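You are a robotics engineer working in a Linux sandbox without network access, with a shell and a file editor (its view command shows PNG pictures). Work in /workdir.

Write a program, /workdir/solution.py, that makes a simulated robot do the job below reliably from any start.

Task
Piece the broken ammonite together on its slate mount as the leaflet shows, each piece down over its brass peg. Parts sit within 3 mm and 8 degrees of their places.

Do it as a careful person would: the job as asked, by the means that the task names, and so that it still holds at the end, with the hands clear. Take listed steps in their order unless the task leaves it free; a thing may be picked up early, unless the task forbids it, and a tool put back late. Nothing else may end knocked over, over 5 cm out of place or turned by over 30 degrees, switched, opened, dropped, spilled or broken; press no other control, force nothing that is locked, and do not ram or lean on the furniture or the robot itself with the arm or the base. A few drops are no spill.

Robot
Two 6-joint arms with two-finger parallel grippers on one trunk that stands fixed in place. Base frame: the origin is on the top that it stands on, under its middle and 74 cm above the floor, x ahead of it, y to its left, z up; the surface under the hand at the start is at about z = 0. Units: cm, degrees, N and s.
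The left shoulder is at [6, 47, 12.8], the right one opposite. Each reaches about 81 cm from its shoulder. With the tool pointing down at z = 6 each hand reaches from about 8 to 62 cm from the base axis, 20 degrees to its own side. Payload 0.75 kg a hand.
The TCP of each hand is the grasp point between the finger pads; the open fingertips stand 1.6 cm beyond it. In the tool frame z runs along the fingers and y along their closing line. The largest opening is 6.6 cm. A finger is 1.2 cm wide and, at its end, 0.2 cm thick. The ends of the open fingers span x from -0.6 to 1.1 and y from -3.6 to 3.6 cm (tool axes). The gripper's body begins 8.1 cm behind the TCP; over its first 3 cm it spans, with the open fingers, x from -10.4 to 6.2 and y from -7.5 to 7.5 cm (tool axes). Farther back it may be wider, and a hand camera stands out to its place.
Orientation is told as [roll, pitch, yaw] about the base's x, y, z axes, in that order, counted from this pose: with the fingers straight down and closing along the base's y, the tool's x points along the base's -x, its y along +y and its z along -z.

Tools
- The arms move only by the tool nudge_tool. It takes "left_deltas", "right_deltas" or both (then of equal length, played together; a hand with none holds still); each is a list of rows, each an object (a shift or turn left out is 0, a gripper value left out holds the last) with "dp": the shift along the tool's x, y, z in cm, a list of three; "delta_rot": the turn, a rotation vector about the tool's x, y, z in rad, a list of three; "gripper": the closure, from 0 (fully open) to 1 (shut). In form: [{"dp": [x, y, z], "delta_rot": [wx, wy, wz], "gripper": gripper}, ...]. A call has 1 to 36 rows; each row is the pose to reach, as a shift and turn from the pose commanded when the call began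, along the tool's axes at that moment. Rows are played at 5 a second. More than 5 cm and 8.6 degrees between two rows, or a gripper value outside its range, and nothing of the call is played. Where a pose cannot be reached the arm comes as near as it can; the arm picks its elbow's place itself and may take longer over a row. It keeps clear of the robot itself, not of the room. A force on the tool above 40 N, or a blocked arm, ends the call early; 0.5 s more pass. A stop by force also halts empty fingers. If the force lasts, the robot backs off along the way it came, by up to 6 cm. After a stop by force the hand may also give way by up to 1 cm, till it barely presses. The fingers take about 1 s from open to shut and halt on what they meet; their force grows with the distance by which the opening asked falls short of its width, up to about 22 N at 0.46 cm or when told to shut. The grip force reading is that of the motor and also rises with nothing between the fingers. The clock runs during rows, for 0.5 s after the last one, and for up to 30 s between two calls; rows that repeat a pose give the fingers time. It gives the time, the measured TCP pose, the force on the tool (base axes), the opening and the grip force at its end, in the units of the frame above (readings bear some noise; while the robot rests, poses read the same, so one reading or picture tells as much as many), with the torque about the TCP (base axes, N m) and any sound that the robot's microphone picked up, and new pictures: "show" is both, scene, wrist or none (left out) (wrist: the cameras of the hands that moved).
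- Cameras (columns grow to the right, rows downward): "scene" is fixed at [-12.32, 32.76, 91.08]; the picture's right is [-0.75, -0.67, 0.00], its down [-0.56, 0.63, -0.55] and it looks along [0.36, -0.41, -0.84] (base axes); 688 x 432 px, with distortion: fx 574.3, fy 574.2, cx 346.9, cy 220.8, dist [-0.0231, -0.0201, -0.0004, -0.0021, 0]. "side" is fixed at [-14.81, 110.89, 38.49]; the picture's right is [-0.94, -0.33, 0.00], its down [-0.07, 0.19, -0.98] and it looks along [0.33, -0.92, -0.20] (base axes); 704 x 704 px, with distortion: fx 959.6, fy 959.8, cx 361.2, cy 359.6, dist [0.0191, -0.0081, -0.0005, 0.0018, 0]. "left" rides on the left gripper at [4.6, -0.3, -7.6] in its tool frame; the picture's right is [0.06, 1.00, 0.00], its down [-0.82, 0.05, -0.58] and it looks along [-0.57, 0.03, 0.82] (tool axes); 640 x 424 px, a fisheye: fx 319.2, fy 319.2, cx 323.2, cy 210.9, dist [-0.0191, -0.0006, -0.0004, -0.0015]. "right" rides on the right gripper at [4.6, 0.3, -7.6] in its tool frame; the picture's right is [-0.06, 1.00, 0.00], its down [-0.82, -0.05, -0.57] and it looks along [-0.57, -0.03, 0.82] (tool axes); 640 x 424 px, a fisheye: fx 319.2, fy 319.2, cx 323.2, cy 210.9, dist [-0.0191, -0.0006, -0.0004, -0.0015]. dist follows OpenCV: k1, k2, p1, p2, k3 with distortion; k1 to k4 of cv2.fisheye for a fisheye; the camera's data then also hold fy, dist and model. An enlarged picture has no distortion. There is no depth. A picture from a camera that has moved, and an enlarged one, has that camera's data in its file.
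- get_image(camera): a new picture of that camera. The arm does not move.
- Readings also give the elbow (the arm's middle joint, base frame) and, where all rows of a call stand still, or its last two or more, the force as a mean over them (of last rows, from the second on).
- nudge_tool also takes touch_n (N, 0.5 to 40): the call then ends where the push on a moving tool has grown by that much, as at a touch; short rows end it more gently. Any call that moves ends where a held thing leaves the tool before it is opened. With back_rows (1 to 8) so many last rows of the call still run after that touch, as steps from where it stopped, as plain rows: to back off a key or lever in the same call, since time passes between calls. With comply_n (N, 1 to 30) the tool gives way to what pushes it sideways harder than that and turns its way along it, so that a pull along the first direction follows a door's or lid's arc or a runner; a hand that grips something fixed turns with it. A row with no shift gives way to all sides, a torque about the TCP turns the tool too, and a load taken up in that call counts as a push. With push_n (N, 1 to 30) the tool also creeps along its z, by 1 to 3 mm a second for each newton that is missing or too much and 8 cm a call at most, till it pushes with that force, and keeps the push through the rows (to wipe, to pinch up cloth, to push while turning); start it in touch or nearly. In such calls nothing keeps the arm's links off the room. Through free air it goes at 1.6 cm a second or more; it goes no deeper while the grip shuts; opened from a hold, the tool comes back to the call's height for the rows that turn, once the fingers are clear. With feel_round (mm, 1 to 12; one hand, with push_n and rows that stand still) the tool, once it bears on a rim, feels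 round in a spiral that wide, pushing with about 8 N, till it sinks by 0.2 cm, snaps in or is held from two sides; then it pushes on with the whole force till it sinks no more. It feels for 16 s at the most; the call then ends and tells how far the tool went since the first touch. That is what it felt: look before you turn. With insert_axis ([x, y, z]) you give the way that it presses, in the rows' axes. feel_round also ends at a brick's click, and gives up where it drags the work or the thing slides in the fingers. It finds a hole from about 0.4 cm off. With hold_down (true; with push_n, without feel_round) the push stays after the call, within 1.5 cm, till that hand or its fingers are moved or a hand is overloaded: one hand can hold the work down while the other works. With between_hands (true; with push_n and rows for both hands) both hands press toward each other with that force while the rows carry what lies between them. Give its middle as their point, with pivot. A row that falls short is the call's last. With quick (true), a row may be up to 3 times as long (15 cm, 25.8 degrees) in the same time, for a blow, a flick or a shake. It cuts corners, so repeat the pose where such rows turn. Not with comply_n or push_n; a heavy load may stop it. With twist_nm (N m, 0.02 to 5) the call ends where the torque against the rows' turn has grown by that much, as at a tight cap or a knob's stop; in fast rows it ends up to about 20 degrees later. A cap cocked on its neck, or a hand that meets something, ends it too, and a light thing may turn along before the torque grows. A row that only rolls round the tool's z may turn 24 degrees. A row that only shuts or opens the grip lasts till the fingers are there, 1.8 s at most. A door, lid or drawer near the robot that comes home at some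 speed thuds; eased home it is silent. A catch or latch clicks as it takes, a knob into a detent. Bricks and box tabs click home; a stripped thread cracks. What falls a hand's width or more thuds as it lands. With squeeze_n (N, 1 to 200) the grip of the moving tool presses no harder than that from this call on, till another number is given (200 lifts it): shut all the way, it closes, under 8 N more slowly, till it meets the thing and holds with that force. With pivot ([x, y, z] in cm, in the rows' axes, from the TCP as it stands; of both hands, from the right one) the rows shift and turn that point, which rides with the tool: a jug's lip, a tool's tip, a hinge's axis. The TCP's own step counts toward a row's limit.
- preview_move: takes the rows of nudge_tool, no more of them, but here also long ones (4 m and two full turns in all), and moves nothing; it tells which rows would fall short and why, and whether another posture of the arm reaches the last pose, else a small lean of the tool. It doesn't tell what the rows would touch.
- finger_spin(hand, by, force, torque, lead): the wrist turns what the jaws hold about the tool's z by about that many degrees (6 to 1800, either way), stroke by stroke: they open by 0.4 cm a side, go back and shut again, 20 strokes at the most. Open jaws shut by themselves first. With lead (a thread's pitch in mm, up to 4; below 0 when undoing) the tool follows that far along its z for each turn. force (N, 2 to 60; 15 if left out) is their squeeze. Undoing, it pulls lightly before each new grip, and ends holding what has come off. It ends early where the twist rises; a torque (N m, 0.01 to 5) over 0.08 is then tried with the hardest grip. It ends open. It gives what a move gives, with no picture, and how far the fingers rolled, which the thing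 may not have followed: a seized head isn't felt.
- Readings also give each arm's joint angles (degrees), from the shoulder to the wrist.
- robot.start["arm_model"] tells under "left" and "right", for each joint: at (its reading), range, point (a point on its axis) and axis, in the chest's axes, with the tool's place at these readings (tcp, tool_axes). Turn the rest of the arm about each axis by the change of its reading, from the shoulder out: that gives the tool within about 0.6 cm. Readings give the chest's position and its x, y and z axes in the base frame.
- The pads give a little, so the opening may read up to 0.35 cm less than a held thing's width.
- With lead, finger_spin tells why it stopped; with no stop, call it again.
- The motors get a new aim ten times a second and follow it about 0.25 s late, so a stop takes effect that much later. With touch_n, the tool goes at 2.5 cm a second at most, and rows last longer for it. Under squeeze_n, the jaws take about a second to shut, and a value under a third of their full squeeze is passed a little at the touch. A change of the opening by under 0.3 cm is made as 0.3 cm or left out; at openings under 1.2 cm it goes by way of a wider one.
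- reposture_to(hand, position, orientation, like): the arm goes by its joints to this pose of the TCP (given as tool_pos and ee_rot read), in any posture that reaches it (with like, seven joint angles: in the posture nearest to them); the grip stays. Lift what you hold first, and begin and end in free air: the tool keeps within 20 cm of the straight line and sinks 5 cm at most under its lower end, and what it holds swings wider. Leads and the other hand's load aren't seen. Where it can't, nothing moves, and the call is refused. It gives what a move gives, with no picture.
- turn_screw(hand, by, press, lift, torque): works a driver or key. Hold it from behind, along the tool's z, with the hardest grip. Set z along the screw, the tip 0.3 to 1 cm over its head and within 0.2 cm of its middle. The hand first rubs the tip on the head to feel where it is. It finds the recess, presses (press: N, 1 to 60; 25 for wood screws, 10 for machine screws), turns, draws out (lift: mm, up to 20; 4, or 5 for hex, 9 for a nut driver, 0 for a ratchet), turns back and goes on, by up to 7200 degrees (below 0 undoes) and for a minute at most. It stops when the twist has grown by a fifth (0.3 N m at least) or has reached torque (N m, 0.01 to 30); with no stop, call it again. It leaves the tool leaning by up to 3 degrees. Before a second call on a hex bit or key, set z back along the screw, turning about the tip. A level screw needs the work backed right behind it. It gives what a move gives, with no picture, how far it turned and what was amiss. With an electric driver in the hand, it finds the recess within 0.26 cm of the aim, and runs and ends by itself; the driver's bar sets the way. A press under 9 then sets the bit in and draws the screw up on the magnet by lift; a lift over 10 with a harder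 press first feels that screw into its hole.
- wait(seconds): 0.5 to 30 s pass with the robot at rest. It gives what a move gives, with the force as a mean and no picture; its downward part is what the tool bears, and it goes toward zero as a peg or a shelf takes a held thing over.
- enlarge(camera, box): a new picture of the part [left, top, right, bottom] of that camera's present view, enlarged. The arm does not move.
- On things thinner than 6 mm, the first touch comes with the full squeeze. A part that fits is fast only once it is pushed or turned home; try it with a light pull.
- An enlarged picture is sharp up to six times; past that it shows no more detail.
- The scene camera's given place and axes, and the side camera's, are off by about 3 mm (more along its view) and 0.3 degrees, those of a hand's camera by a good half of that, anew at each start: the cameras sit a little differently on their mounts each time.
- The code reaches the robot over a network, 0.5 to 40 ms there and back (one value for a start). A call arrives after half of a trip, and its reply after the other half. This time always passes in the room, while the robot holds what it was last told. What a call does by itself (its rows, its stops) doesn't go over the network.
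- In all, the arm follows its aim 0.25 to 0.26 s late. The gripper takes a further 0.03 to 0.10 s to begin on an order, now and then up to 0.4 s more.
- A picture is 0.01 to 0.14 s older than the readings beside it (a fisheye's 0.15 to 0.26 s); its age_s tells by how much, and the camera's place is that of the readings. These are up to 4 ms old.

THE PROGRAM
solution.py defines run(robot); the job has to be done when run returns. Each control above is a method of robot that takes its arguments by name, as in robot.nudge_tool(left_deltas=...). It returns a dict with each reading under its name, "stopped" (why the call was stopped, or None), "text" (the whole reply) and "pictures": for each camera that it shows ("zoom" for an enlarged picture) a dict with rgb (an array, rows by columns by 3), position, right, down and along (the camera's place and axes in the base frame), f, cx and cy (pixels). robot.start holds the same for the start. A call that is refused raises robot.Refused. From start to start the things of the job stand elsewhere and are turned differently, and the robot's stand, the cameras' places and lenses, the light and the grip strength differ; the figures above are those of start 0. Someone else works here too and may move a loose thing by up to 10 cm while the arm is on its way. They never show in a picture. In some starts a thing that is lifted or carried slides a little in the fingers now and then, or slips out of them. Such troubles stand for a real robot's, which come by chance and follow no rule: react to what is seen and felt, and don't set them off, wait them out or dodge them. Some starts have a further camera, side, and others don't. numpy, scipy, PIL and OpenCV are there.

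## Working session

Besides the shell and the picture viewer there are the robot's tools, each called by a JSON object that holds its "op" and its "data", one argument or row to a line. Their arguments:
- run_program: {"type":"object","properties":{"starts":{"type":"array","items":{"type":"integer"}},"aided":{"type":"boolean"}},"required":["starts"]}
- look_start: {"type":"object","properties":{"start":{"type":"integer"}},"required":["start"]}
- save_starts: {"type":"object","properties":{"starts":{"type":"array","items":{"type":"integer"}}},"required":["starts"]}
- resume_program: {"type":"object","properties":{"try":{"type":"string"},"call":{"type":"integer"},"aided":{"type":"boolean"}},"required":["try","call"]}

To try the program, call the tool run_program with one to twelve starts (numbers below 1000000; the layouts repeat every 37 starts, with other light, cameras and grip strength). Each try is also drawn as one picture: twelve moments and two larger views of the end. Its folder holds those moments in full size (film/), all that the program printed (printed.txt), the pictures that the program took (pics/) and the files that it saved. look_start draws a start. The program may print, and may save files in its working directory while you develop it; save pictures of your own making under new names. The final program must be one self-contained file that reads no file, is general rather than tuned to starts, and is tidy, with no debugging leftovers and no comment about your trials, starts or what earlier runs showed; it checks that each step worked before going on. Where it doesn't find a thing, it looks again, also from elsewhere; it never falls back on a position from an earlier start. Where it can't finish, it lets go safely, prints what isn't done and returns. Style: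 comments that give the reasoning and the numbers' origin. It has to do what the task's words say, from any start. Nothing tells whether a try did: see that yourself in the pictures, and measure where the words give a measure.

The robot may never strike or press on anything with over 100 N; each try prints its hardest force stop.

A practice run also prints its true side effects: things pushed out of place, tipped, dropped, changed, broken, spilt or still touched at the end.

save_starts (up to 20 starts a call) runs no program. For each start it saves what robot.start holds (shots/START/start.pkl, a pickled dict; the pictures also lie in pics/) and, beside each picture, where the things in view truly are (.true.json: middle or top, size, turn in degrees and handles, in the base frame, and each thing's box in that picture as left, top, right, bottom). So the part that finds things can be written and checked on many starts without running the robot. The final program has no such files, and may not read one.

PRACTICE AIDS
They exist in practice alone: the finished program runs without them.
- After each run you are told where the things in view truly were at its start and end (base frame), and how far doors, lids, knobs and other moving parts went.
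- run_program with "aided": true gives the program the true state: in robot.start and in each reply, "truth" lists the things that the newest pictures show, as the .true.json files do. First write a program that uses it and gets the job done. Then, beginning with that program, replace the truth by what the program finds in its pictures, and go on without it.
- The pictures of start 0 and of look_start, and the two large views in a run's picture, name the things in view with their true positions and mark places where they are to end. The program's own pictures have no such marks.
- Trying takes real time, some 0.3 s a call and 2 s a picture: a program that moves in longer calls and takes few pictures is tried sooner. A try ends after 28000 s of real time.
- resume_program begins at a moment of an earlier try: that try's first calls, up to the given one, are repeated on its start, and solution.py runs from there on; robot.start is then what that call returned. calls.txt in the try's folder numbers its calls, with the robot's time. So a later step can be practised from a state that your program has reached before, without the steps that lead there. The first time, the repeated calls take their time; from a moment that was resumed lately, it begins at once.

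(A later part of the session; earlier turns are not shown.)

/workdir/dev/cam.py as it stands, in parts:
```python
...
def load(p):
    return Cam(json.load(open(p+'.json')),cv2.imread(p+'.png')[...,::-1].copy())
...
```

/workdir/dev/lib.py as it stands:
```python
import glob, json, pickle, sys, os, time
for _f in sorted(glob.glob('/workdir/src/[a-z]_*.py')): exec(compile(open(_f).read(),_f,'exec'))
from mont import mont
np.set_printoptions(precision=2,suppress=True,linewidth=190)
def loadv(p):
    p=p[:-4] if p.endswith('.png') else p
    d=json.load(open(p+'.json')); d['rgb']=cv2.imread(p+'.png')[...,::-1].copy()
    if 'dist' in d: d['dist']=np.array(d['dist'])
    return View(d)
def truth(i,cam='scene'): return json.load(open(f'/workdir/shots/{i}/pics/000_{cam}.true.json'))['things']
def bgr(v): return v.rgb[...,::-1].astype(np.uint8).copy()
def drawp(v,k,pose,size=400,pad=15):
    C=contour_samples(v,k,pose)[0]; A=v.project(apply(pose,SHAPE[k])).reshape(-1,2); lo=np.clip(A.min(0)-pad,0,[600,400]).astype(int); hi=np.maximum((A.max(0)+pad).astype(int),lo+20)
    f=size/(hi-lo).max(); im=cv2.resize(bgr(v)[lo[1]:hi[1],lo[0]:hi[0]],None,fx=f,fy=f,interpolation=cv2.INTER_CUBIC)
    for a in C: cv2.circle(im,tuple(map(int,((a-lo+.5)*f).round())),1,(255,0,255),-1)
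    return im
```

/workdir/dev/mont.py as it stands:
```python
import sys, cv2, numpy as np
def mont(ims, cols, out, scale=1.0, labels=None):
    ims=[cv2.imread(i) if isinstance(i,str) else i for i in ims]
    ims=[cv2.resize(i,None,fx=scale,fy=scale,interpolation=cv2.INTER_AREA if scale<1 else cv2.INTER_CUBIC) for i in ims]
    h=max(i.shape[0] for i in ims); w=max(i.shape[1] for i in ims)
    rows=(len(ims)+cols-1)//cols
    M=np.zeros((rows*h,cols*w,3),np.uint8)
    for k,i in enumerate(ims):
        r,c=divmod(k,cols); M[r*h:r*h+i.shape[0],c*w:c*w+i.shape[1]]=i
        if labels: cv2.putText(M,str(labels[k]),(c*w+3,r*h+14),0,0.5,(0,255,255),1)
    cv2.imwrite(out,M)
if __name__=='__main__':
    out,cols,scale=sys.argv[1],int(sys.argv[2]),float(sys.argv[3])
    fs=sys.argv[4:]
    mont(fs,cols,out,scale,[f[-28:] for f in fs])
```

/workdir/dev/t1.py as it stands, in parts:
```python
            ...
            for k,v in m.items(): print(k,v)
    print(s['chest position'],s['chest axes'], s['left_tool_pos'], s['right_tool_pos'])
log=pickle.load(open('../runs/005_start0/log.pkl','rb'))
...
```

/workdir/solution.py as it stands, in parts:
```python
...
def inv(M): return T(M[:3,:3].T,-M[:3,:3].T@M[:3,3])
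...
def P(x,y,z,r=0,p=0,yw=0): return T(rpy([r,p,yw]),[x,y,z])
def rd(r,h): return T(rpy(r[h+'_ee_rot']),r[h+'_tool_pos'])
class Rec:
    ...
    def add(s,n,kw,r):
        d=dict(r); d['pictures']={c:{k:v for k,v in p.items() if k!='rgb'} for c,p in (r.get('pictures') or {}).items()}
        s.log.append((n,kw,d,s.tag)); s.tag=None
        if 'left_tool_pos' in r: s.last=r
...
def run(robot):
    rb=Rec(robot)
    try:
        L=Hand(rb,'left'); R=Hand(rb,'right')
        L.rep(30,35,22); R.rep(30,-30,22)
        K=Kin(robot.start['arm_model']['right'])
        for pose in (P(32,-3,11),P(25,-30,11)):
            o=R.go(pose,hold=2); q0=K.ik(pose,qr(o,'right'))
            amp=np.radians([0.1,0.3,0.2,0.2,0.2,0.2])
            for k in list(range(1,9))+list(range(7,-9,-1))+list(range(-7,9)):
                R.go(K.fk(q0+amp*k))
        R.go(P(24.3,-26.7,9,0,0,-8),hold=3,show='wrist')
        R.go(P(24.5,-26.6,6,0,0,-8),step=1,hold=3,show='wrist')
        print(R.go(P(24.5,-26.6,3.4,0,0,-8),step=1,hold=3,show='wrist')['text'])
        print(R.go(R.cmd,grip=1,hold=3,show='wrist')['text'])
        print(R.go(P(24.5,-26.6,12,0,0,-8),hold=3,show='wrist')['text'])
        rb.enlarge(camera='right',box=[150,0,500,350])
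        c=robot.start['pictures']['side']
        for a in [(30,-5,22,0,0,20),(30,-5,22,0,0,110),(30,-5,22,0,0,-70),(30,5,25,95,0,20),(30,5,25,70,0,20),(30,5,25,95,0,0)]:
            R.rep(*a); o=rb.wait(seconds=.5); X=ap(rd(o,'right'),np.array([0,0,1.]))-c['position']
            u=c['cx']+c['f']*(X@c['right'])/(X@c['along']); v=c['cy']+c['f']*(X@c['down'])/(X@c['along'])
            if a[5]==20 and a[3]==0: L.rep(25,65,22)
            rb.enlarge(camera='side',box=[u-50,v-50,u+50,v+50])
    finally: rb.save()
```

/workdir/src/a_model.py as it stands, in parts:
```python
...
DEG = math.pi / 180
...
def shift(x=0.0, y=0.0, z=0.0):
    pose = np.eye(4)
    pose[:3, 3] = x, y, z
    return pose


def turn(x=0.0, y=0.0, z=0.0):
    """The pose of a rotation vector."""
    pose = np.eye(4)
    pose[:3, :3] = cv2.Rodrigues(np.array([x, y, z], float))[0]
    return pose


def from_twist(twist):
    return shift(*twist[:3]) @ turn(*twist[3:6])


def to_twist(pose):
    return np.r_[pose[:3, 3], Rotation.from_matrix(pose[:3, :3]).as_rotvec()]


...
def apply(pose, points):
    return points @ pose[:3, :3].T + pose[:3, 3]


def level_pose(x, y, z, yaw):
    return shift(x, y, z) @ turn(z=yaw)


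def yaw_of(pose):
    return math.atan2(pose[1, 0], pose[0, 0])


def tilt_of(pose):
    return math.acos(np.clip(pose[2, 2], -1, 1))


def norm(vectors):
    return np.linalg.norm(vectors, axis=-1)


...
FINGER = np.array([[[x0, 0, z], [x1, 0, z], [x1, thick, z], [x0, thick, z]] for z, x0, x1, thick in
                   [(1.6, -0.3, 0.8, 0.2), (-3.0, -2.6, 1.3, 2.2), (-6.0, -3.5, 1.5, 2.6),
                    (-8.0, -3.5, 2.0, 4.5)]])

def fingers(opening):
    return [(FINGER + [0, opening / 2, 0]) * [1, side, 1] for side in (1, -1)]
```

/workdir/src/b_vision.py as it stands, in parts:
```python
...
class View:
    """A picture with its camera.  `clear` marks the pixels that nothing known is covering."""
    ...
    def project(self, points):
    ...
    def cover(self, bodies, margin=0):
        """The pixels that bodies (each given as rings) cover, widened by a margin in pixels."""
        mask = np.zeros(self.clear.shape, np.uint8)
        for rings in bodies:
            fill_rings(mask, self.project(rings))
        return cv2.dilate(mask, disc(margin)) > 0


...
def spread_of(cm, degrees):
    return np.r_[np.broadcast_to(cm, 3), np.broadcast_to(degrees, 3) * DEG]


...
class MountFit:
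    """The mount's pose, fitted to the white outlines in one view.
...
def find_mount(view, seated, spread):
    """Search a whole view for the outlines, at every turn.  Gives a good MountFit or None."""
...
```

```bash
cd /workdir
cat > src/c_arm.py <<'E'

# ---------------------------------------------------------------------------------------- arms

DOWN = np.diag([-1.0, 1.0, -1.0, 1.0])      # the tool's axes when its orientation reads zero
FULL_OPENING, FINGERTIP = 6.6, 1.6
# A joint comes to rest short of its command: by the first row when its angle falls, by the second
# when it rises (measured with slow ramps; the shoulder's share is for a reach of 50 cm).
JOINT_LAG = np.array([[-0.17, -2.7, -0.75, -0.15, -0.25, -0.25],
                      [0.17, -0.3, -0.1, 0.15, 0.25, 0.25]]) * DEG
# Likely size of an arm's unknowns: six joint zeros, the sag of three joints, the place of the arm
# (it also takes up the other arm's error in heading) and the place of the camera on the hand.
UNKNOWNS = np.r_[spread_of(1.5 * DEG, 4), np.full(3, 0.5 * DEG), spread_of([1.5, 1.5, 0.1], 0.1),
                 spread_of(0.17, 0.2)]


class Unfinished(Exception):
    """The job cannot go on."""


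class Setback(Exception):
    """One step went wrong; the piece is to be tried afresh."""


class Arm:
    """One arm, moved in true poses: it allows for its calibrated errors and for joint friction."""

    def __init__(self, robot, side):
        self.robot, self.side = robot, side
        model = robot.start["arm_model"][side]
        corners = np.array([model["point"][i] for i in (1, 3, 5)] + [model["tcp"]])
        self.shoulder = corners[0] + robot.start["chest position"]
        self.links = norm(np.diff(corners, axis=0))
        self.errors, self.lag = np.zeros(len(UNKNOWNS)), JOINT_LAG.copy()
        self.read(robot.start)
        self.command = self.forward(self.joints)
        self.camera_mount = inv(self.command) @ View(robot.start["pictures"][side]).pose

    def forward(self, joints):
        """The tool's pose; all angles are zero when the arm points straight up."""
        heading, shoulder, elbow, twist, bend, roll = joints
        return (shift(*self.shoulder) @ turn(z=heading) @ turn(y=shoulder) @ shift(z=self.links[0])
                @ turn(y=elbow) @ shift(z=self.links[1]) @ turn(z=twist) @ turn(y=bend)
                @ turn(z=roll) @ shift(z=self.links[2]))

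    def inverse(self, pose):
        """Joint angles with the elbow up.  Out of reach, the elbow's angle is zero."""
        upper, fore, hand = self.links
        x, y, z = pose[:3, 3] - hand * pose[:3, 2] - self.shoulder
        cosine = (x * x + y * y + z * z - upper ** 2 - fore ** 2) / (2 * upper * fore)
        heading, elbow = math.atan2(y, x), math.acos(max(-1, min(1, cosine)))
        shoulder = (math.atan2(math.hypot(x, y), z)
                    - math.atan2(fore * math.sin(elbow), upper + fore * math.cos(elbow)))
        wrist = turn(y=-shoulder - elbow) @ turn(z=-heading) @ pose
        return np.array([heading, shoulder, elbow, math.atan2(wrist[1, 2], wrist[0, 2]),
                         tilt_of(wrist), math.atan2(wrist[2, 1], -wrist[2, 0])])

    @staticmethod
    def bias(joints, errors):
        """True minus read angles: wrong zeros, and a sag that grows with each joint's lever."""
        upper, fore, hand = np.sin(np.cumsum(joints[[1, 2, 4]]))
        return errors[:6] + [0, errors[6] * (upper + fore) / 2, errors[7] * fore, 0,
                             errors[8] * hand, 0]

    def true_pose(self, joints, errors):
        return from_twist(errors[9:15]) @ self.forward(joints + self.bias(joints, errors))

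    def camera_pose(self, joints, errors):
        return self.true_pose(joints, errors) @ self.camera_mount @ from_twist(errors[15:])

    def joints_for(self, pose):
        """The readings at which the tool truly has this pose."""
        true = self.inverse(inv(from_twist(self.errors[9:15])) @ pose)
        return true - self.bias(true - self.errors[:6], self.errors)

    @property
    def pose(self):
        return self.true_pose(self.joints, self.errors)

    def reaches(self, pose):
        """Within the joints' ranges by a safe margin, and with the elbow still well bent."""
        _, shoulder, elbow, twist, bend, roll = self.joints_for(pose) / DEG
        return (shoulder < 76 and 22 < elbow < 155 and abs(twist) < 80 and 20 < bend < 120
                and abs(roll) < 165)

    def read(self, reply):
        pose = shift(*reply[self.side + "_tool_pos"])
        pose[:3, :3] = Rotation.from_euler("xyz", reply[self.side + "_ee_rot"], True).as_matrix()
        self.joints = self.inverse(pose @ DOWN)
        self.opening = reply[self.side + "_grip_width"]

    def reposture(self, pose):
        """Go to a pose by the robot's own planning.  Afterwards the command is known exactly."""
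        self.command = self.forward(self.joints_for(pose))
        angles = Rotation.from_matrix((self.command @ DOWN)[:3, :3]).as_euler("xyz", True)
        self.read(self.robot.reposture_to(hand=self.side, position=self.command[:3, 3].tolist(),
                                          orientation=angles.tolist()))

    def play(self, commands, **row_options):
        """Send commanded poses as rows, 36 to a call."""
        for first in range(0, len(commands), 36):
            batch = commands[first:first + 36]
            twists = [to_twist(inv(self.command) @ pose) for pose in batch]
            rows = [dict(dp=t[:3].tolist(), delta_rot=t[3:].tolist(), **row_options) for t in twists]
            reply = self.robot.nudge_tool(**{self.side + "_deltas": rows})
            self.read(reply)
            self.command = batch[-1]
            if reply["stopped"]:
                self.command = self.forward(self.joints)
                raise Setback(f"the {self.side} arm was stopped: {reply['stopped']}")

    def line(self, start, end, stride):
        """Poses along a straight line, turning the way that keeps the wrist within its range."""
        first, last = self.inverse(start), self.inverse(end)
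        coarse = [self.forward(joints) for joints in np.linspace(first, last, 5)]
        angle = 4 * max(norm(to_twist(inv(a) @ b)[3:]) for a, b in zip(coarse, coarse[1:]))
        count = math.ceil(max(norm(end[:3, 3] - start[:3, 3]) / stride, angle / (7.5 * DEG), 1))
        poses = [self.forward(joints) for joints in np.linspace(first, last, count + 1)]
        for pose, place in zip(poses, np.linspace(start[:3, 3], end[:3, 3], count + 1)):
            pose[:3, 3] = place
        return poses[1:]

    def lag_scale(self, joints):
        return np.array([1, norm((self.forward(joints)[:3, 3] - self.shoulder)[:2]) / 50, 1, 1, 1, 1])

    def move(self, *goals, stride=3.5, free=True):
        """Go straight from goal to goal.  In `free` air the lag seen at the end is learned."""
        commands, joints = [self.command], self.joints
        for goal in goals:
            wanted = self.joints_for(goal)
            way = (wanted > joints).astype(int), np.arange(6)
            # All joints are first brought to the verge of slipping, so that they start together.
            start, end = (self.forward(q + self.lag[way] * self.lag_scale(q)) for q in (joints, wanted))
            commands += self.line(commands[-1], start, 4.5) + self.line(start, end, stride)
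            joints = wanted
        self.play(commands[1:] + commands[-1:] * 2)
        if free:
            seen = (self.inverse(self.command) - self.joints) / self.lag_scale(joints)
            self.lag[way] += 0.7 * np.clip(seen - self.lag[way], -DEG, DEG)

    def grip(self, opening, rows=1):
        self.play([self.command] * rows, gripper=float(np.clip(1 - opening / FULL_OPENING, 0, 1)))

    def look(self, box=None):
        """A view from the hand's camera (or an enlarged part), with the fingers masked out."""
        if box is None:
            view = View(self.robot.get_image(camera=self.side)["pictures"][self.side])
        else:
            view = View(self.robot.enlarge(camera=self.side, box=box)["pictures"]["zoom"])
        view.pose = self.camera_pose(self.joints, self.errors)
        view.clear &= ~view.cover([apply(self.pose, rings) for rings in fingers(self.opening)], 6)
        return view

    def calibrate(self, sightings, mount, mount_spread):
        """Fit the arm's errors and the mount's place to sightings (joints, camera pose, MountFit).

        Gives the mount's pose and the worst sighting's misfit in standard deviations.
        """
        floor = np.diag(spread_of(0.03, 0.08) ** 2)     # what this model of the arm leaves over
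        weights = [inv(np.linalg.cholesky(inv(fit.information + np.eye(6)) + floor))
                   for _, _, fit in sightings]

        def misfits(values):
            placed = mount @ level_pose(values[0], values[1], 0, values[2])
            parts = [values / np.r_[mount_spread, mount_spread, mount_spread / 20, UNKNOWNS]]
            for weight, (joints, camera, fit) in zip(weights, sightings):
                change = camera @ inv(self.camera_pose(joints, values[3:])) @ placed @ inv(fit.pose)
                parts.append(weight @ to_twist(inv(fit.anchor) @ change @ fit.anchor))
            return np.concatenate(parts)

        result = least_squares(misfits, np.r_[0, 0, 0, self.errors], method="lm", ftol=1e-4)
        self.errors = result.x[3:]
        worst = norm(result.fun[len(result.x):].reshape(-1, 6)).max()
        return mount @ level_pose(result.x[0], result.x[1], 0, result.x[2]), worst

E
cat > dev/rec.py <<'E'

# ---- dev wrapper
import pickle as _pickle, time as _time, traceback as _tb
np.set_printoptions(precision=2,suppress=True,linewidth=190)
_LOG=[]; _TXT=[]
def note(*a):
    _TXT.append(f'[{len(_LOG)-1}] '+' '.join(f'{x:.2f}' if isinstance(x,float) else str(x) for x in a))
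def keep(name,**kw): _LOG[-1][3].setdefault(name,[]).append(kw)
class _Rec:
    def __init__(s,robot):
        s.robot=robot; s.start=robot.start; s.Refused=robot.Refused; s.last=robot.start; s.add('start',{},robot.start)
    def add(s,n,kw,r):
        d=dict(r); d['pictures']={c:{k:v for k,v in p.items() if k!='rgb'} for c,p in (r.get('pictures') or {}).items()}
        _LOG.append((n,kw,d,{})); s.last=r
        if r.get('stopped'): note('STOPPED',r['stopped'])
        for key in r:
            if 'sound' in key or 'heard' in key: note('SOUND',key,r[key])
    def __getattr__(s,n):
        def f(**kw):
            r=getattr(s.robot,n)(**kw); s.add(n,kw,r); return r
        return f
_look=Arm.look
def _look2(self,*a,**k):
    v=_look(self,*a,**k); keep('view',pose=v.pose,tool=self.pose,opening=self.opening,side=self.side,joints=self.joints,errors=self.errors); v.index=len(_LOG)-1; return v
Arm.look=_look2
_run=run
def run(robot):
    t=_time.process_time()
    try: _run(_Rec(robot))
    except BaseException: note(_tb.format_exc()); raise
    finally:
        _pickle.dump(_LOG,open('log.pkl','wb')); open('notes.txt','w').write('\n'.join(_TXT)+'\n')
        print('calls',len(_LOG),'pics',sum(len(l[2]['pictures']) for l in _LOG),'cpu',round(_time.process_time()-t))
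E
cat > dev/exp1.py <<'E'

def run(robot):
    arms=[Arm(robot,s) for s in ('left','right')]
    truth=robot.start['truth']
    tm=[t for t in truth if 'mount' in t['name']][0]
    note(tm)
    for a in arms: a.reposture(shift(*(a.shoulder+[27,0,0])[:2],24)@DOWN)
    mount=None
    for a in arms:
        sg=np.sign(a.shoulder[1])
        a.move(shift(27,sg*5,22)@DOWN)
        v=a.look(); fit=find_mount(v,0,spread_of(3,[5,5,20]))
        S=[(a.joints,v.pose,fit)]; sp=5 if mount is None else .001
        mount,w=a.calibrate(S,level_pose(*fit.pose[:2,3],SLATE_TOP,yaw_of(fit.pose)) if mount is None else mount,sp)
        head=math.atan2(*(mount[:2,3]-a.shoulder[:2])[::-1])
        for roll,lean,sway,dist in [(-130,20,0,13),(-65,10,18,10),(0,30,0,16),(0,5,0,8),(65,10,-18,10),(130,20,0,13)][::int(sg)]:
            for back in range(0,30):
                G=shift(*mount[:3,3])@turn(z=head)@shift(-back*.5)@turn(y=-(lean+back)*DEG)@turn(x=sway*DEG)@DOWN@turn(z=roll*DEG)@shift(2,0,-dist)
                if a.reaches(G): break
            a.move(G); v=a.look()
            fit=MountFit(v,mount,0,mount[:3,3],spread_of(1,3),(12,12,8,5,3,2))
            if not fit.good: note('search'); fit=find_mount(v,0,spread_of(3,[5,5,20]))
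            if fit:
                S.append((a.joints,v.pose,fit)); d=to_twist(inv(mount)@fit.pose)/spread_of(1,1); mount,w=a.calibrate(S,mount,sp)
                note(back,fit.hits,fit.share,d,w,mount[:3,3],yaw_of(mount)/DEG)
        note(a.errors/UNKNOWNS); note(a.lag/DEG)
        rng=np.random.default_rng(0)
        for t in truth:
            if 'piece' in t['name'] and (t['middle'][1]-mount[1,3])*sg>0:
                c=np.array(t['middle']); head=math.atan2(*(c[:2]-a.shoulder[:2])[::-1])
                for roll,tilt in [(-100,-20),(0,15),(100,0)]:
                    G=shift(*c)@turn(z=head)@DOWN@turn(z=roll*DEG)@turn(y=tilt*DEG)@shift(-1,0,-7)
                    if not a.reaches(G): continue
                    a.move(shift(z=3)@G,G); es=[a.pose[:3,3]-G[:3,3]]
                    if roll==100:
                        for _ in range(4): a.move(G); es.append(a.pose[:3,3]-G[:3,3])
                        note(*es)
                    v=a.look(); keep('piece',t=t)
                    u=np.clip(v.project(c),110,[530,314]); a.look([float(x) for x in np.r_[u-110,u+110]]); keep('piece',t=t)
        note(a.lag/DEG)
        a.move(shift(z=8)@a.pose,shift(*(a.shoulder+[27,0,0])[:2],24)@DOWN)
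    keep('mount',mount=mount)
E
cat > build.sh <<'E'
#!/bin/bash
# usage: build.sh final | dev | exp file
cd /workdir
case $1 in
final) cat src/[a-z]_*.py | grep -v '#DEV$' > solution.py;;
dev) cat src/[a-z]_*.py $2 dev/rec.py > solution.py;;
esac
python -c "import ast;ast.parse(open('solution.py').read())"; wc -l solution.py
E
chmod +x build.sh; ./build.sh dev dev/exp1.py; python - <<'E'
import json,pickle
print(json.load(open('/workdir/shots/0/pics/000_scene.true.json'))['things'][:5])
log=pickle.load(open('/workdir/runs/005_start0/log.pkl','rb')); print(log[0][2]['truth'][:3])
E
```

```text
661 solution.py
[{'name': 'slate mount', 'centre': [32.5, -6.0, 1.8], 'size': [27.0, 24.0, 3.5], 'yaw': -90.0, 'tilt': 0, 'foot_top_z': [0.0, 3.5], 'box': [207, 145, 400, 310]}, {'name': 'ammonite piece', 'centre': [43.2, -37.7, 2.8], 'size': [10.4, 5.3, 4.1], 'yaw': -158.0, 'tilt': 0, 'foot_top_z': [0.8, 4.9], 'box': [352, 78, 397, 113]}, {'name': 'ammonite piece', 'centre': [39.3, 26.0, 2.7], 'size': [9.4, 4.8, 3.7], 'yaw': 10.0, 'tilt': 0, 'foot_top_z': [0.8, 4.5], 'box': [115, 289, 164, 337]}, {'name': 'ammonite piece', 'centre': [26.1, 17.4, 2.5], 'size': [8.5, 4.4, 3.4], 'yaw': -110.0, 'tilt': 0, 'foot_top_z': [0.8, 4.2], 'box': [204, 308, 256, 343]}, {'name': 'ammonite piece', 'centre': [24.3, -26.7, 2.4], 'size': [7.6, 4.0, 3.1], 'yaw': 166.0, 'tilt': 0, 'foot_top_z': [0.8, 3.9], 'box': [396, 154, 425, 191]}]
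[{'name': 'slate mount', 'centre': [32.5, -6.0, 1.8], 'size': [27.0, 24.0, 3.5], 'yaw': -90.0, 'tilt': 0, 'foot_top_z': [0.0, 3.5]}, {'name': 'ammonite piece', 'centre': [43.2, -37.7, 2.8], 'size': [10.4, 5.3, 4.1], 'yaw': -158.0, 'tilt': 0, 'foot_top_z': [0.8, 4.9]}, {'name': 'ammonite piece', 'centre': [39.3, 26.0, 2.7], 'size': [9.4, 4.8, 3.7], 'yaw': 10.0, 'tilt': 0, 'foot_top_z': [0.8, 4.5]}]
```

```bash
cd /workdir; sed -i "s/t\['middle'\]/t['centre']/g" dev/exp1.py
python - <<'E'
import re
p='/workdir/src/a_model.py'; s=open(p).read()
s=s.replace("""[(1.6, -0.3, 0.8, 0.2), (-3.0, -2.6, 1.3, 2.2), (-6.0, -3.5, 1.5, 2.6),
                    (-8.0, -3.5, 2.0, 4.5)]])""","""[(1.6, -0.3, 0.8, 0.2), (-2.7, -2.5, 1.3, 2.1), (-3.3, -2.7, 1.5, 2.9),
                    (-5.0, -3.3, 1.9, 3.4), (-8.0, -3.5, 2.0, 4.5)]])""")
open(p,'w').write(s)
E
cd dev; cat > t2.py <<'E'
from lib import *
ims=[]
for f,o in (('../runs/005_start0/pics/097_right',6.6),('../runs/005_start0/pics/103_right',3.15)):
    v=loadv(f); s=pickle.load(open('../shots/0/start.pkl','rb'))
    class R: start=s
    a=Arm(R,'right'); v.pose=a.camera_mount
    m=v.clear&~v.cover(fingers(o),6); im=np.clip((bgr(v)/255.)**.6*255,0,255).astype(np.uint8)
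    cv2.drawContours(im,cv2.findContours(m.astype(np.uint8),cv2.RETR_LIST,1)[0],-1,(0,0,255)); ims.append(im)
    print(a.links,a.shoulder,a.joints/DEG,a.camera_mount)
mont(ims,2,'v/a.png')
E
python t2.py; cd ..; ./build.sh dev dev/exp1.py
```

```text
[30.58 30.   19.97] [  5.99 -46.99  12.78] [52.47 31.01 54.34 -0.13 95.3  52.36] [[-0.06 -0.82 -0.57  4.6 ]
 [ 1.   -0.05 -0.03  0.27]
 [-0.   -0.57  0.82 -7.54]
 [ 0.    0.    0.    1.  ]]
[30.58 30.   19.97] [  5.99 -46.99  12.78] [52.47 31.01 54.34 -0.13 95.3  52.36] [[-0.06 -0.82 -0.57  4.6 ]
 [ 1.   -0.05 -0.03  0.27]
 [-0.   -0.57  0.82 -7.54]
 [ 0.    0.    0.    1.  ]]
661 solution.py
```

View /workdir/dev/v/a.png

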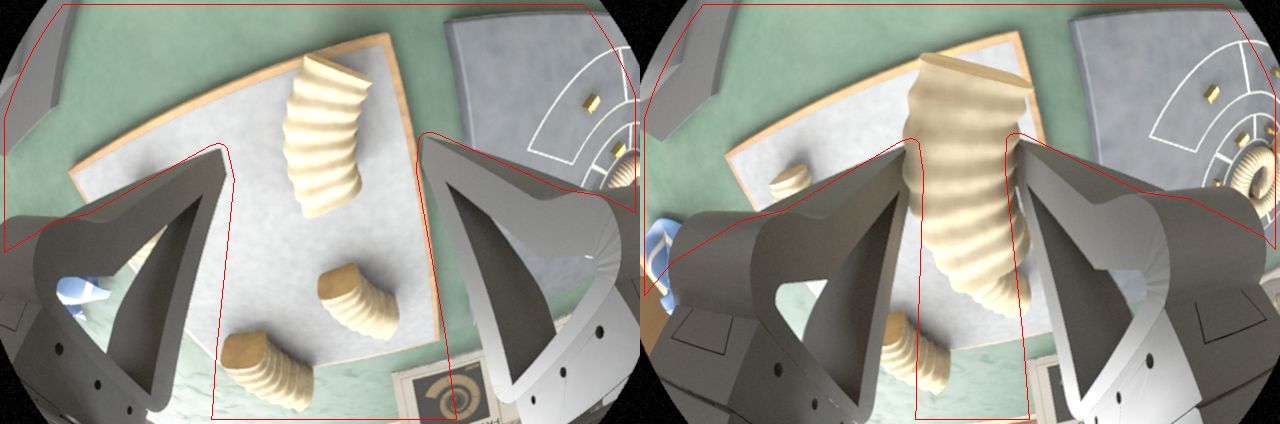

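```bash
cd /workdir/dev; cat > t3.py <<'E'
from lib import *
s=pickle.load(open('../shots/0/start.pkl','rb'))
class R: start=s
a=Arm(R,'right'); v=loadv('../runs/005_start0/pics/097_right'); v.pose=a.camera_mount
# same feature on left/right finger, open/closed
F={'tipA':[(226,172),(422,160),None,None],'tipB':[(221,149),(427,137),None,None],
'hole top':[(211,192),(447,181),(258,192),(392,186)],
'pad foot':[(163,408),(510,402),(216,408),(417,404)],
'hole foot':[(152,393),(515,376),(213,385),(417,372)],
'hole side':[(112,322),(553,335),(168,325),(462,333)],
'screw':[(59,348),(599,332),(89,385),(557,347)],
'knee':[(85,216),(570,190),(140,211),(512,197)]}
for n,p in F.items():
    def r(X): return np.concatenate([v.project((X+[0,o/2,0])*[1,sg,1])-q for q,(o,sg) in zip(p,[(6.6,-1),(6.6,1),(3.15,-1),(3.15,1)]) if q])
    o=least_squares(r,[0,0,-2.]); print(n,o.x,o.fun)
E
python t3.py; python mont.py v/a.png 3 0.7 ../runs/005_start0/pics/{112,116,123}_zoom.png
```

```text
tipA [ 0.15 -0.15  1.33] [-0.06 -0.76  0.02  0.75]
tipB [0.14 0.61 3.32] [-0.04 -0.34  0.    0.33]
hole top [-0.53  0.58  1.09] [-2.87  2.29 -4.01  1.19 -0.7  -1.01  0.32 -1.98]
pad foot [-1.61  0.4  -5.6 ] [-5.21 -4.92 -4.77 -8.88 14.14  6.78 12.28  5.7 ]
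hole foot [-0.85  0.27 -5.35] [ -2.99 -13.67  -3.85  -7.61  13.2    5.67  12.36  13.22]
hole side [ 0.2   0.88 -4.91] [ -4.1    7.74  -3.08 -21.18  12.51  14.97   9.12  -2.5 ]
screw [-1.35  3.83 -5.15] [  0.7    7.42   8.69   3.25  12.56 -16.69   6.43   5.57]
knee [ 1.4   2.31 -2.69] [-0.79  0.14 -2.09  1.83 -2.97  1.74 -1.89 -3.07]
```

View /workdir/dev/v/a.png

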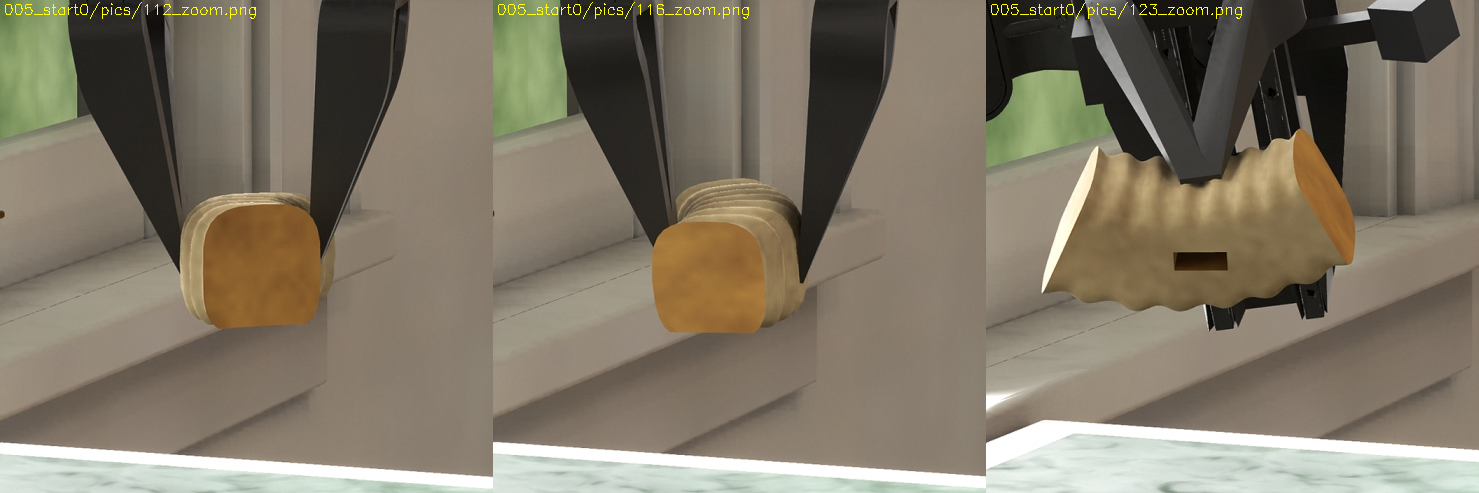

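```bash
cd /workdir/dev; cat > t3.py <<'E'
from lib import *
import lib
s=pickle.load(open('../shots/0/start.pkl','rb'))
class R: start=s
a=Arm(R,'right'); v=loadv('../runs/005_start0/pics/097_right'); v.pose=a.camera_mount
P={6.6:[[(221,149),(226,172),(166,405),(150,424),(0,424),(0,216),(50,219),(85,216)],[(427,137),(422,160),(507,400),(525,424),(640,424),(640,196),(570,190)]],
3.15:[[(264,147),(269,170),(219,405),(200,424),(40,424),(32,310),(29,265),(45,220),(70,210),(140,211)],[(377,139),(376,163),(414,400),(430,424),(600,424),(617,290),(624,245),(608,200),(585,189),(512,197)]]}
M={o:cv2.fillPoly(np.zeros((424,640),np.uint8),[np.array(p) for p in P[o]],1)>0 for o in P}
def mk(x): return np.array([[[x0,y0,z],[x1,y0,z],[x1,y1,z],[x0,y1,z]] for z,x0,x1,y0,y1 in x])
def cost(x):
    lib.FINGER=mk(x); c=0
    for o in P:
        m=v.cover(fingers(o)); c+=3*(M[o]&~m&v.clear).sum()+(m&~M[o]&v.clear).sum()
    return c+200*((x-x0)**2).sum()+5000*((x-x0)[0]**2).sum()
x0=np.array([(1.6,-.4,.7,0,.2),(-2.7,-2.2,1.4,.2,2.2),(-4.3,-2.6,2.2,.3,3.7),(-8,-3,2.2,.5,4.5)]); x=x0.copy(); c=cost(x); rng=np.random.default_rng(0)
for i in range(5000):
    y=x+rng.normal(size=x.shape)*.1*(rng.random(x.shape)<.2); d=cost(y)
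    if d<c: x,c=y,d
print(x,c)
E
python t3.py
```

```text
[[ 1.67 -0.23  0.79  0.06  0.16]
 [-2.93 -1.36  1.58  0.13  2.08]
 [-4.16 -1.41  2.41  0.08  3.5 ]
 [-8.   -2.38  0.95  0.78  3.71]] 12940.470592932854
```

```bash
cd /workdir; python - <<'E'
p='/workdir/src/a_model.py'; s=open(p).read()
s=s.replace("""[(1.6, -0.3, 0.8, 0.2), (-2.7, -2.5, 1.3, 2.1), (-3.3, -2.7, 1.5, 2.9),
                    (-5.0, -3.3, 1.9, 3.4), (-8.0, -3.5, 2.0, 4.5)]])""","""[(1.65, -0.2, 0.8, 0.2), (-2.9, -1.0, 1.6, 2.1), (-4.2, -1.0, 2.4, 3.5),
                    (-8.0, -0.3, 1.0, 3.7)]])""")
open(p,'w').write(s)
E
cd dev; python t2.py >/dev/null; cd ..; ./build.sh dev dev/exp1.py
```

```text
661 solution.py
```

View /workdir/dev/v/a.png

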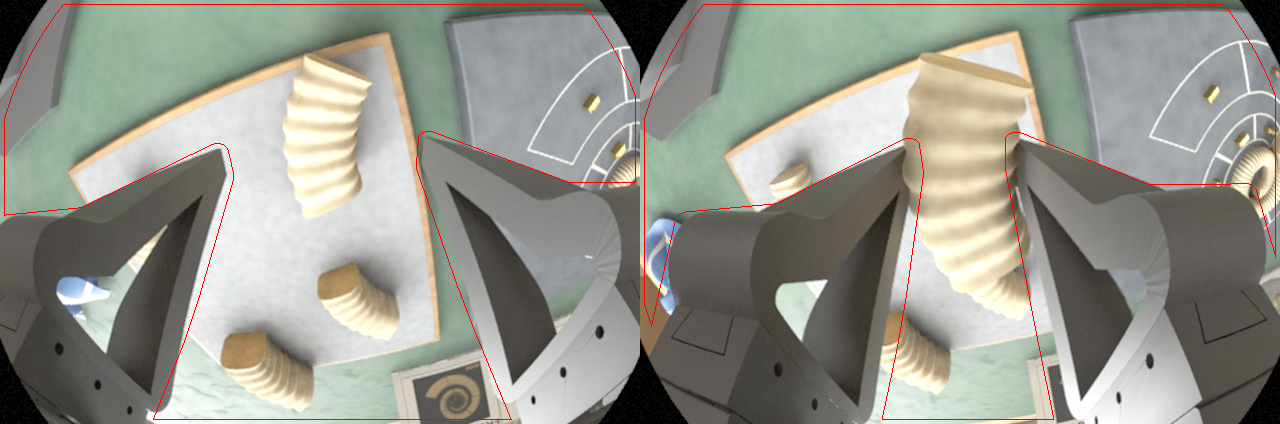

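{"op": "run_program", "data": {
  "starts": [0,3],
  "aided": true
}}

```text
start 0: the program ran to its end; ended at 250 s after 151 calls; force stops 0; side effects: none; picture: runs/006_start0/film.png
truly, at the start (base frame, cm): slate mount middle [32.5, -6.0, 1.8], turned -90.0 degrees; ammonite piece middle [43.2, -37.7, 2.8], turned -158.0 degrees; ammonite piece middle [39.3, 26.0, 2.7], turned 10.0 degrees; ammonite piece middle [26.1, 17.4, 2.5], turned -110.0 degrees; ammonite piece middle [24.3, -26.7, 2.4], turned 166.0 degrees; ammonite piece middle [36.5, -28.0, 2.2], turned -146.0 degrees; ammonite piece middle [42.8, 18.2, 2.1], turned 39.0 degrees; ammonite piece middle [25.8, -39.7, 2.0], turned -30.0 degrees; ammonite piece middle [29.1, 27.4, 1.9], turned 46.0 degrees; ammonite piece middle [34.7, 11.3, 1.8], turned -33.0 degrees; fossil board middle [33.5, 21.5, 0.4], turned -90.0 degrees; ammonite leaflet middle [61.5, -7.1, 13.3], turned -91.0 degrees; fossil board middle [33.5, -33.5, 0.4], turned -90.0 degrees
truly, at the end (base frame, cm): slate mount middle [32.5, -6.0, 1.8], turned -90.0 degrees; ammonite piece middle [43.2, -37.7, 2.8], turned -158.0 degrees; ammonite piece middle [39.3, 26.0, 2.7], turned 10.0 degrees; ammonite piece middle [26.1, 17.4, 2.5], turned -110.0 degrees; ammonite piece middle [24.3, -26.7, 2.4], turned 166.0 degrees; ammonite piece middle [36.5, -28.0, 2.2], turned -146.0 degrees; ammonite piece middle [42.8, 18.2, 2.1], turned 39.0 degrees; ammonite piece middle [25.8, -39.7, 2.0], turned -30.0 degrees; ammonite piece middle [29.1, 27.4, 1.9], turned 46.0 degrees; ammonite piece middle [34.7, 11.3, 1.8], turned -33.0 degrees; duster middle [29.7, -59.6, 2.3], its own corners [[35.3, -58.7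, 0.1], [30.1, -68.4, 0.8], [25.6, -68.2, 0.1], [31.3, -48.8, 0.9]], 19% lying open; fossil board middle [33.5, -33.5, 0.4], turned -90.0 degrees; fossil board middle [33.5, 21.5, 0.4], turned -90.0 degrees
calls 152 pics 72 cpu 4

start 3: the program ran to its end; ended at 247 s after 148 calls; force stops 0; side effects: none; picture: runs/006_start3/film.png
truly, at the start (base frame, cm): slate mount middle [34.4, -5.0, 1.8], turned -90.0 degrees; ammonite piece middle [45.2, -38.8, 2.8], turned 169.0 degrees; ammonite piece middle [36.1, 27.8, 2.7], turned 133.0 degrees; ammonite piece middle [26.1, 17.4, 2.5], turned -110.0 degrees; ammonite piece middle [21.1, -24.8, 2.4], turned 130.0 degrees; ammonite piece middle [36.4, -23.0, 2.2], turned 16.0 degrees; ammonite piece middle [44.1, 14.4, 2.1], turned 138.0 degrees; ammonite piece middle [25.8, -38.9, 2.0], turned -27.0 degrees; ammonite piece middle [26.7, 27.7, 1.9], turned 160.0 degrees; ammonite piece middle [33.6, 15.5, 1.8], turned 60.0 degrees; fossil board middle [33.5, 21.5, 0.4], turned -90.0 degrees; ammonite leaflet middle [62.1, 1.0, 13.3], turned -88.0 degrees; fossil board middle [33.3, -32.3, 0.4], turned -87.0 degrees
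truly, at the end (base frame, cm): slate mount middle [34.4, -5.0, 1.8], turned -90.0 degrees; ammonite piece middle [45.2, -38.8, 2.8], turned 169.0 degrees; ammonite piece middle [36.1, 27.8, 2.7], turned 133.0 degrees; ammonite piece middle [26.1, 17.4, 2.5], turned -110.0 degrees; ammonite piece middle [21.1, -24.8, 2.4], turned 130.0 degrees; ammonite piece middle [36.4, -23.0, 2.2], turned 16.0 degrees; ammonite piece middle [44.1, 14.4, 2.1], turned 138.0 degrees; ammonite piece middle [25.8, -38.9, 2.0], turned -27.0 degrees; ammonite piece middle [26.7, 27.7, 1.9], turned 160.0 degrees; ammonite piece middle [33.6, 15.5, 1.8], turned 60.0 degrees; duster middle [29.7, -59.6, 2.3], its own corners [[35.3, -58.7, 0.1], [30.1, -68.4, 0.8], [25.6, -68.2, 0.1], [31.3, -48.8, 0.9]], 19% lying open; fossil board middle [33.3, -32.3, 0.4], turned -87.0 degrees; fossil board middle [33.5, 21.5, 0.4], turned -90.0 degrees
calls 149 pics 70 cpu 3
```

```bash
cd /workdir; cat runs/006_start0/notes.txt runs/006_start3/notes.txt | cut -c1-220
```

```text
[0] {'name': 'slate mount', 'centre': [32.5, -6.0, 1.8], 'size': [27.0, 24.0, 3.5], 'yaw': -90.0, 'tilt': 0, 'foot_top_z': [0.0, 3.5]}
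[6] 0 306 1.00 [ 0.47 -0.69  0.05 -0.94 -0.38 -0.21] 0.61 [33.3  -5.91  1.5 ] -89.10
[8] 0 251 1.00 [-0.04 -0.19 -0.1  -0.03 -0.02 -0.26] 1.21 [33.22 -5.83  1.5 ] -89.39
[10] 0 275 1.00 [-0.03 -0.01  0.01 -0.27  0.15 -0.01] 1.27 [33.24 -5.86  1.5 ] -89.54
[12] 0 246 1.00 [-0.02  0.02 -0.03  0.05  0.14  0.08] 1.48 [33.23 -5.87  1.5 ] -89.54
[14] 0 248 1.00 [ 0.03 -0.01  0.05 -0.12 -0.14 -0.05] 1.87 [33.26 -5.88  1.5 ] -89.55
[16] 0 307 1.00 [ 0.01  0.01  0.01  0.11 -0.2  -0.05] 1.87 [33.26 -5.87  1.5 ] -89.58
[16] [ 0.01  0.15 -0.27  0.13 -0.37  0.93 -0.02 -0.07  0.24 -0.   -0.   -0.79 -0.4   0.47  0.   -0.4   0.35  1.74 -0.46  0.29  0.31]
[16] [[-0.12 -2.42 -1.19 -0.18 -0.28 -0.12]
 [ 0.07 -0.2   0.04  0.16  0.44 -0.02]]
[28] [0.02 0.09 0.13] [ 0.12 -0.08  0.19] [-0.11  0.02 -0.1 ] [-0.13  0.03 -0.13] [ 0.09 -0.16  0.1 ]
[41] [0.08 0.03 0.04] [-0.05  0.13 -0.06] [ 0.01 -0.09  0.  ] [-0.07  0.05 -0.  ] [-0.09  0.06 -0.  ]
[54] [0.02 0.08 0.19] [0.03 0.06 0.  ] [ 0.02 -0.09 -0.09] [ 0.01 -0.06  0.  ] [ 0.02 -0.05  0.03]
[67] [0.06 0.04 0.04] [0.01 0.06 0.02] [-0.05 -0.11 -0.03] [ 0.02 -0.01 -0.  ] [-0.04  0.04 -0.05]
[80] [ 0.03 -0.01  0.05] [ 0.01 -0.04 -0.07] [-0.06  0.05 -0.02] [-0.04  0.08  0.  ] [ 0.03 -0.01  0.01]
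[82] [[-0.09 -2.76 -0.7  -0.11 -0.47  0.09]
 [ 0.06 -0.25  0.26 -0.05 -0.03  0.32]]
[87] 0 303 1.00 [-0.14 -0.   -0.01  0.23 -0.02  0.05] 0.28 [33.26 -5.87  1.5 ] -89.58
[89] 0 261 1.00 [-0.13  0.02  0.07 -0.16  0.18  0.03] 1.76 [33.26 -5.87  1.5 ] -89.58
[91] 0 252 1.00 [ 0.01  0.   -0.01  0.13  0.33  0.06] 2.30 [33.26 -5.87  1.5 ] -89.58
[93] 0 277 1.00 [-0.05  0.02  0.04  0.15 -0.12 -0.14] 2.37 [33.26 -5.87  1.5 ] -89.58
[95] 0 267 1.00 [-0.   -0.07 -0.01 -0.09 -0.04  0.04] 2.54 [33.26 -5.87  1.5 ] -89.58
[97] 0 304 1.00 [ 0.01  0.03 -0.   -0.1  -0.05  0.03] 2.62 [33.26 -5.87  1.5 ] -89.58
[97] [-0.44 -0.12  0.51  0.58 -0.27  1.02  0.28 -0.43  0.21  0.54 -0.11 -0.13 -0.37 -1.54 -0.    0.24  0.11 -0.7  -0.39 -0.15 -0.07]
[97] [[-0.14 -2.27 -0.88 -0.02 -0.34 -0.39]
 [ 0.15 -0.17  0.    0.17  0.36 -0.18]]
[108] [-0.01  0.07 -0.03] [-0.01  0.04 -0.05] [-0.02  0.03 -0.04] [-0.05  0.03 -0.16] [ 0.08 -0.05  0.21]
[122] [-0.12  0.06 -0.04] [-0.01  0.03  0.01] [0.01 0.01 0.01] [ 0.   -0.02 -0.02] [ 0.1  -0.1  -0.03]
[135] [-0.04 -0.03  0.1 ] [ 0.05  0.03 -0.01] [-0.03 -0.06 -0.07] [ 0.01 -0.02 -0.02] [0.06 0.07 0.08]
[148] [ 0.   -0.08  0.02] [-0.01 -0.05 -0.03] [-0.02 -0.05 -0.01] [-0.03 -0.05  0.01] [-0.02  0.01  0.02]
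[150] [[-0.25 -2.39 -0.52 -0.06 -0.23 -0.1 ]
 [ 0.26  0.46  0.01  0.02  0.08  0.18]]
[0] {'name': 'slate mount', 'centre': [34.4, -5.0, 1.8], 'size': [27.0, 24.0, 3.5], 'yaw': -90.0, 'tilt': 0, 'foot_top_z': [0.0, 3.5]}
[6] 0 300 0.99 [ 0.4  -0.6   0.05 -0.76 -0.65 -0.29] 0.38 [34.59 -5.36  1.5 ] -89.90
[8] 0 252 1.00 [ 0.03 -0.08  0.01  0.13 -0.2  -0.07] 0.67 [34.39 -5.41  1.5 ] -90.41
[10] 0 277 1.00 [ 0.16 -0.03  0.1  -0.21  0.11  0.01] 1.21 [34.27 -5.41  1.5 ] -90.62
[12] 0 239 0.98 [-0.02 -0.01 -0.    0.1   0.04  0.09] 1.25 [34.24 -5.38  1.5 ] -90.64
[14] 0 253 1.00 [-0.03 -0.04 -0.02 -0.02 -0.04 -0.12] 1.48 [34.21 -5.37  1.5 ] -90.64
[16] 0 309 0.99 [-0.02  0.01 -0.01 -0.01 -0.1   0.02] 1.56 [34.21 -5.36  1.5 ] -90.65
[16] [ 0.   -0.08  0.06 -0.35 -0.23  0.9   0.07 -0.14  0.12 -0.   -0.   -0.34 -0.13  0.09 -0.    0.67 -0.22 -0.58 -0.68  0.47  0.31]
[16] [[-0.2  -2.28 -0.49 -0.26  0.04 -0.51]
 [ 0.12 -0.59 -0.26  0.16  0.31  0.23]]
[28] [-0.01  0.09  0.07] [-0.08  0.02 -0.2 ] [-0.05 -0.1  -0.11] [ 0.05 -0.15 -0.02] [0.15 0.1  0.07]
[41] [-0.04  0.25  0.2 ] [-0.03  0.1  -0.06] [-0.11 -0.01 -0.05] [ 0.01 -0.11  0.04] [-0.05  0.   -0.03]
[51] [-0.15  0.12 -0.12] [-0.1   0.08 -0.16] [-0.02 -0.04 -0.06] [ 0.02  0.04 -0.06] [-0.01  0.01  0.06]
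[64] [-0.05  0.21 -0.02] [ 0.1  -0.01  0.04] [ 0.   -0.09  0.06] [-0.04 -0.11  0.06] [-0.02 -0.    0.01]
[77] [ 0.04  0.01 -0.15] [-0.09 -0.08 -0.04] [-0.11 -0.06  0.09] [-0.03 -0.    0.05] [-0.06 -0.02  0.  ]
[79] [[-0.05 -2.58 -0.79 -0.16 -0.23 -0.04]
 [ 0.17 -0.34 -0.03  0.19  0.3   0.17]]
[84] 0 310 1.00 [ 0.18 -0.06 -0.07  0.06  0.15  0.07] 0.47 [34.21 -5.36  1.5 ] -90.65
[86] 0 265 1.00 [-0.01  0.17  0.09  0.05  0.04 -0.11] 0.73 [34.21 -5.36  1.5 ] -90.65
[88] 0 253 0.99 [-0.08 -0.04  0.01  0.04  0.05 -0.01] 0.61 [34.21 -5.36  1.5 ] -90.65
[90] 0 277 0.99 [ 0.02  0.02 -0.   -0.17 -0.15 -0.05] 1.14 [34.21 -5.36  1.5 ] -90.65
[92] 0 274 1.00 [-0.03 -0.    0.01 -0.13  0.02 -0.09] 1.23 [34.21 -5.36  1.5 ] -90.65
[94] 0 304 1.00 [ 0.    0.01  0.   -0.18  0.04 -0.02] 1.53 [34.21 -5.36  1.5 ] -90.65
[94] [ 0.34  0.26 -0.31 -0.73  0.01 -1.05  0.09 -0.16  0.32 -0.44  0.   -0.42  0.32  0.44 -0.   -0.52 -0.39 -2.03 -0.05 -0.23 -0.16]
[94] [[-0.07 -2.14 -0.49  0.02 -0.23 -0.1 ]
 [ 0.12 -0.37 -0.14  0.04 -0.01  0.3 ]]
[105] [-0.1  -0.01  0.17] [-0.06  0.08  0.  ] [ 0.03  0.04 -0.06] [-0.05  0.06 -0.02] [ 0.05 -0.03  0.  ]
[119] [-0.11  0.01 -0.07] [-0.08  0.   -0.09] [-0.05  0.   -0.01] [-0.01  0.01  0.  ] [0.05 0.04 0.01]
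[132] [-0.15 -0.1  -0.1 ] [-0.19  0.01 -0.09] [ 0.03 -0.01 -0.09] [ 0.07 -0.06 -0.08] [ 0.06  0.06 -0.08]
[145] [ 0.    0.04 -0.04] [-0.05  0.12 -0.08] [0.09 0.08 0.21] [-0.05  0.02 -0.08] [-0.09 -0.01 -0.21]
[147] [[-0.1  -2.37 -0.77  0.03 -0.09  0.05]
 [ 0.04  0.33 -0.13  0.01  0.17 -0.15]]
```

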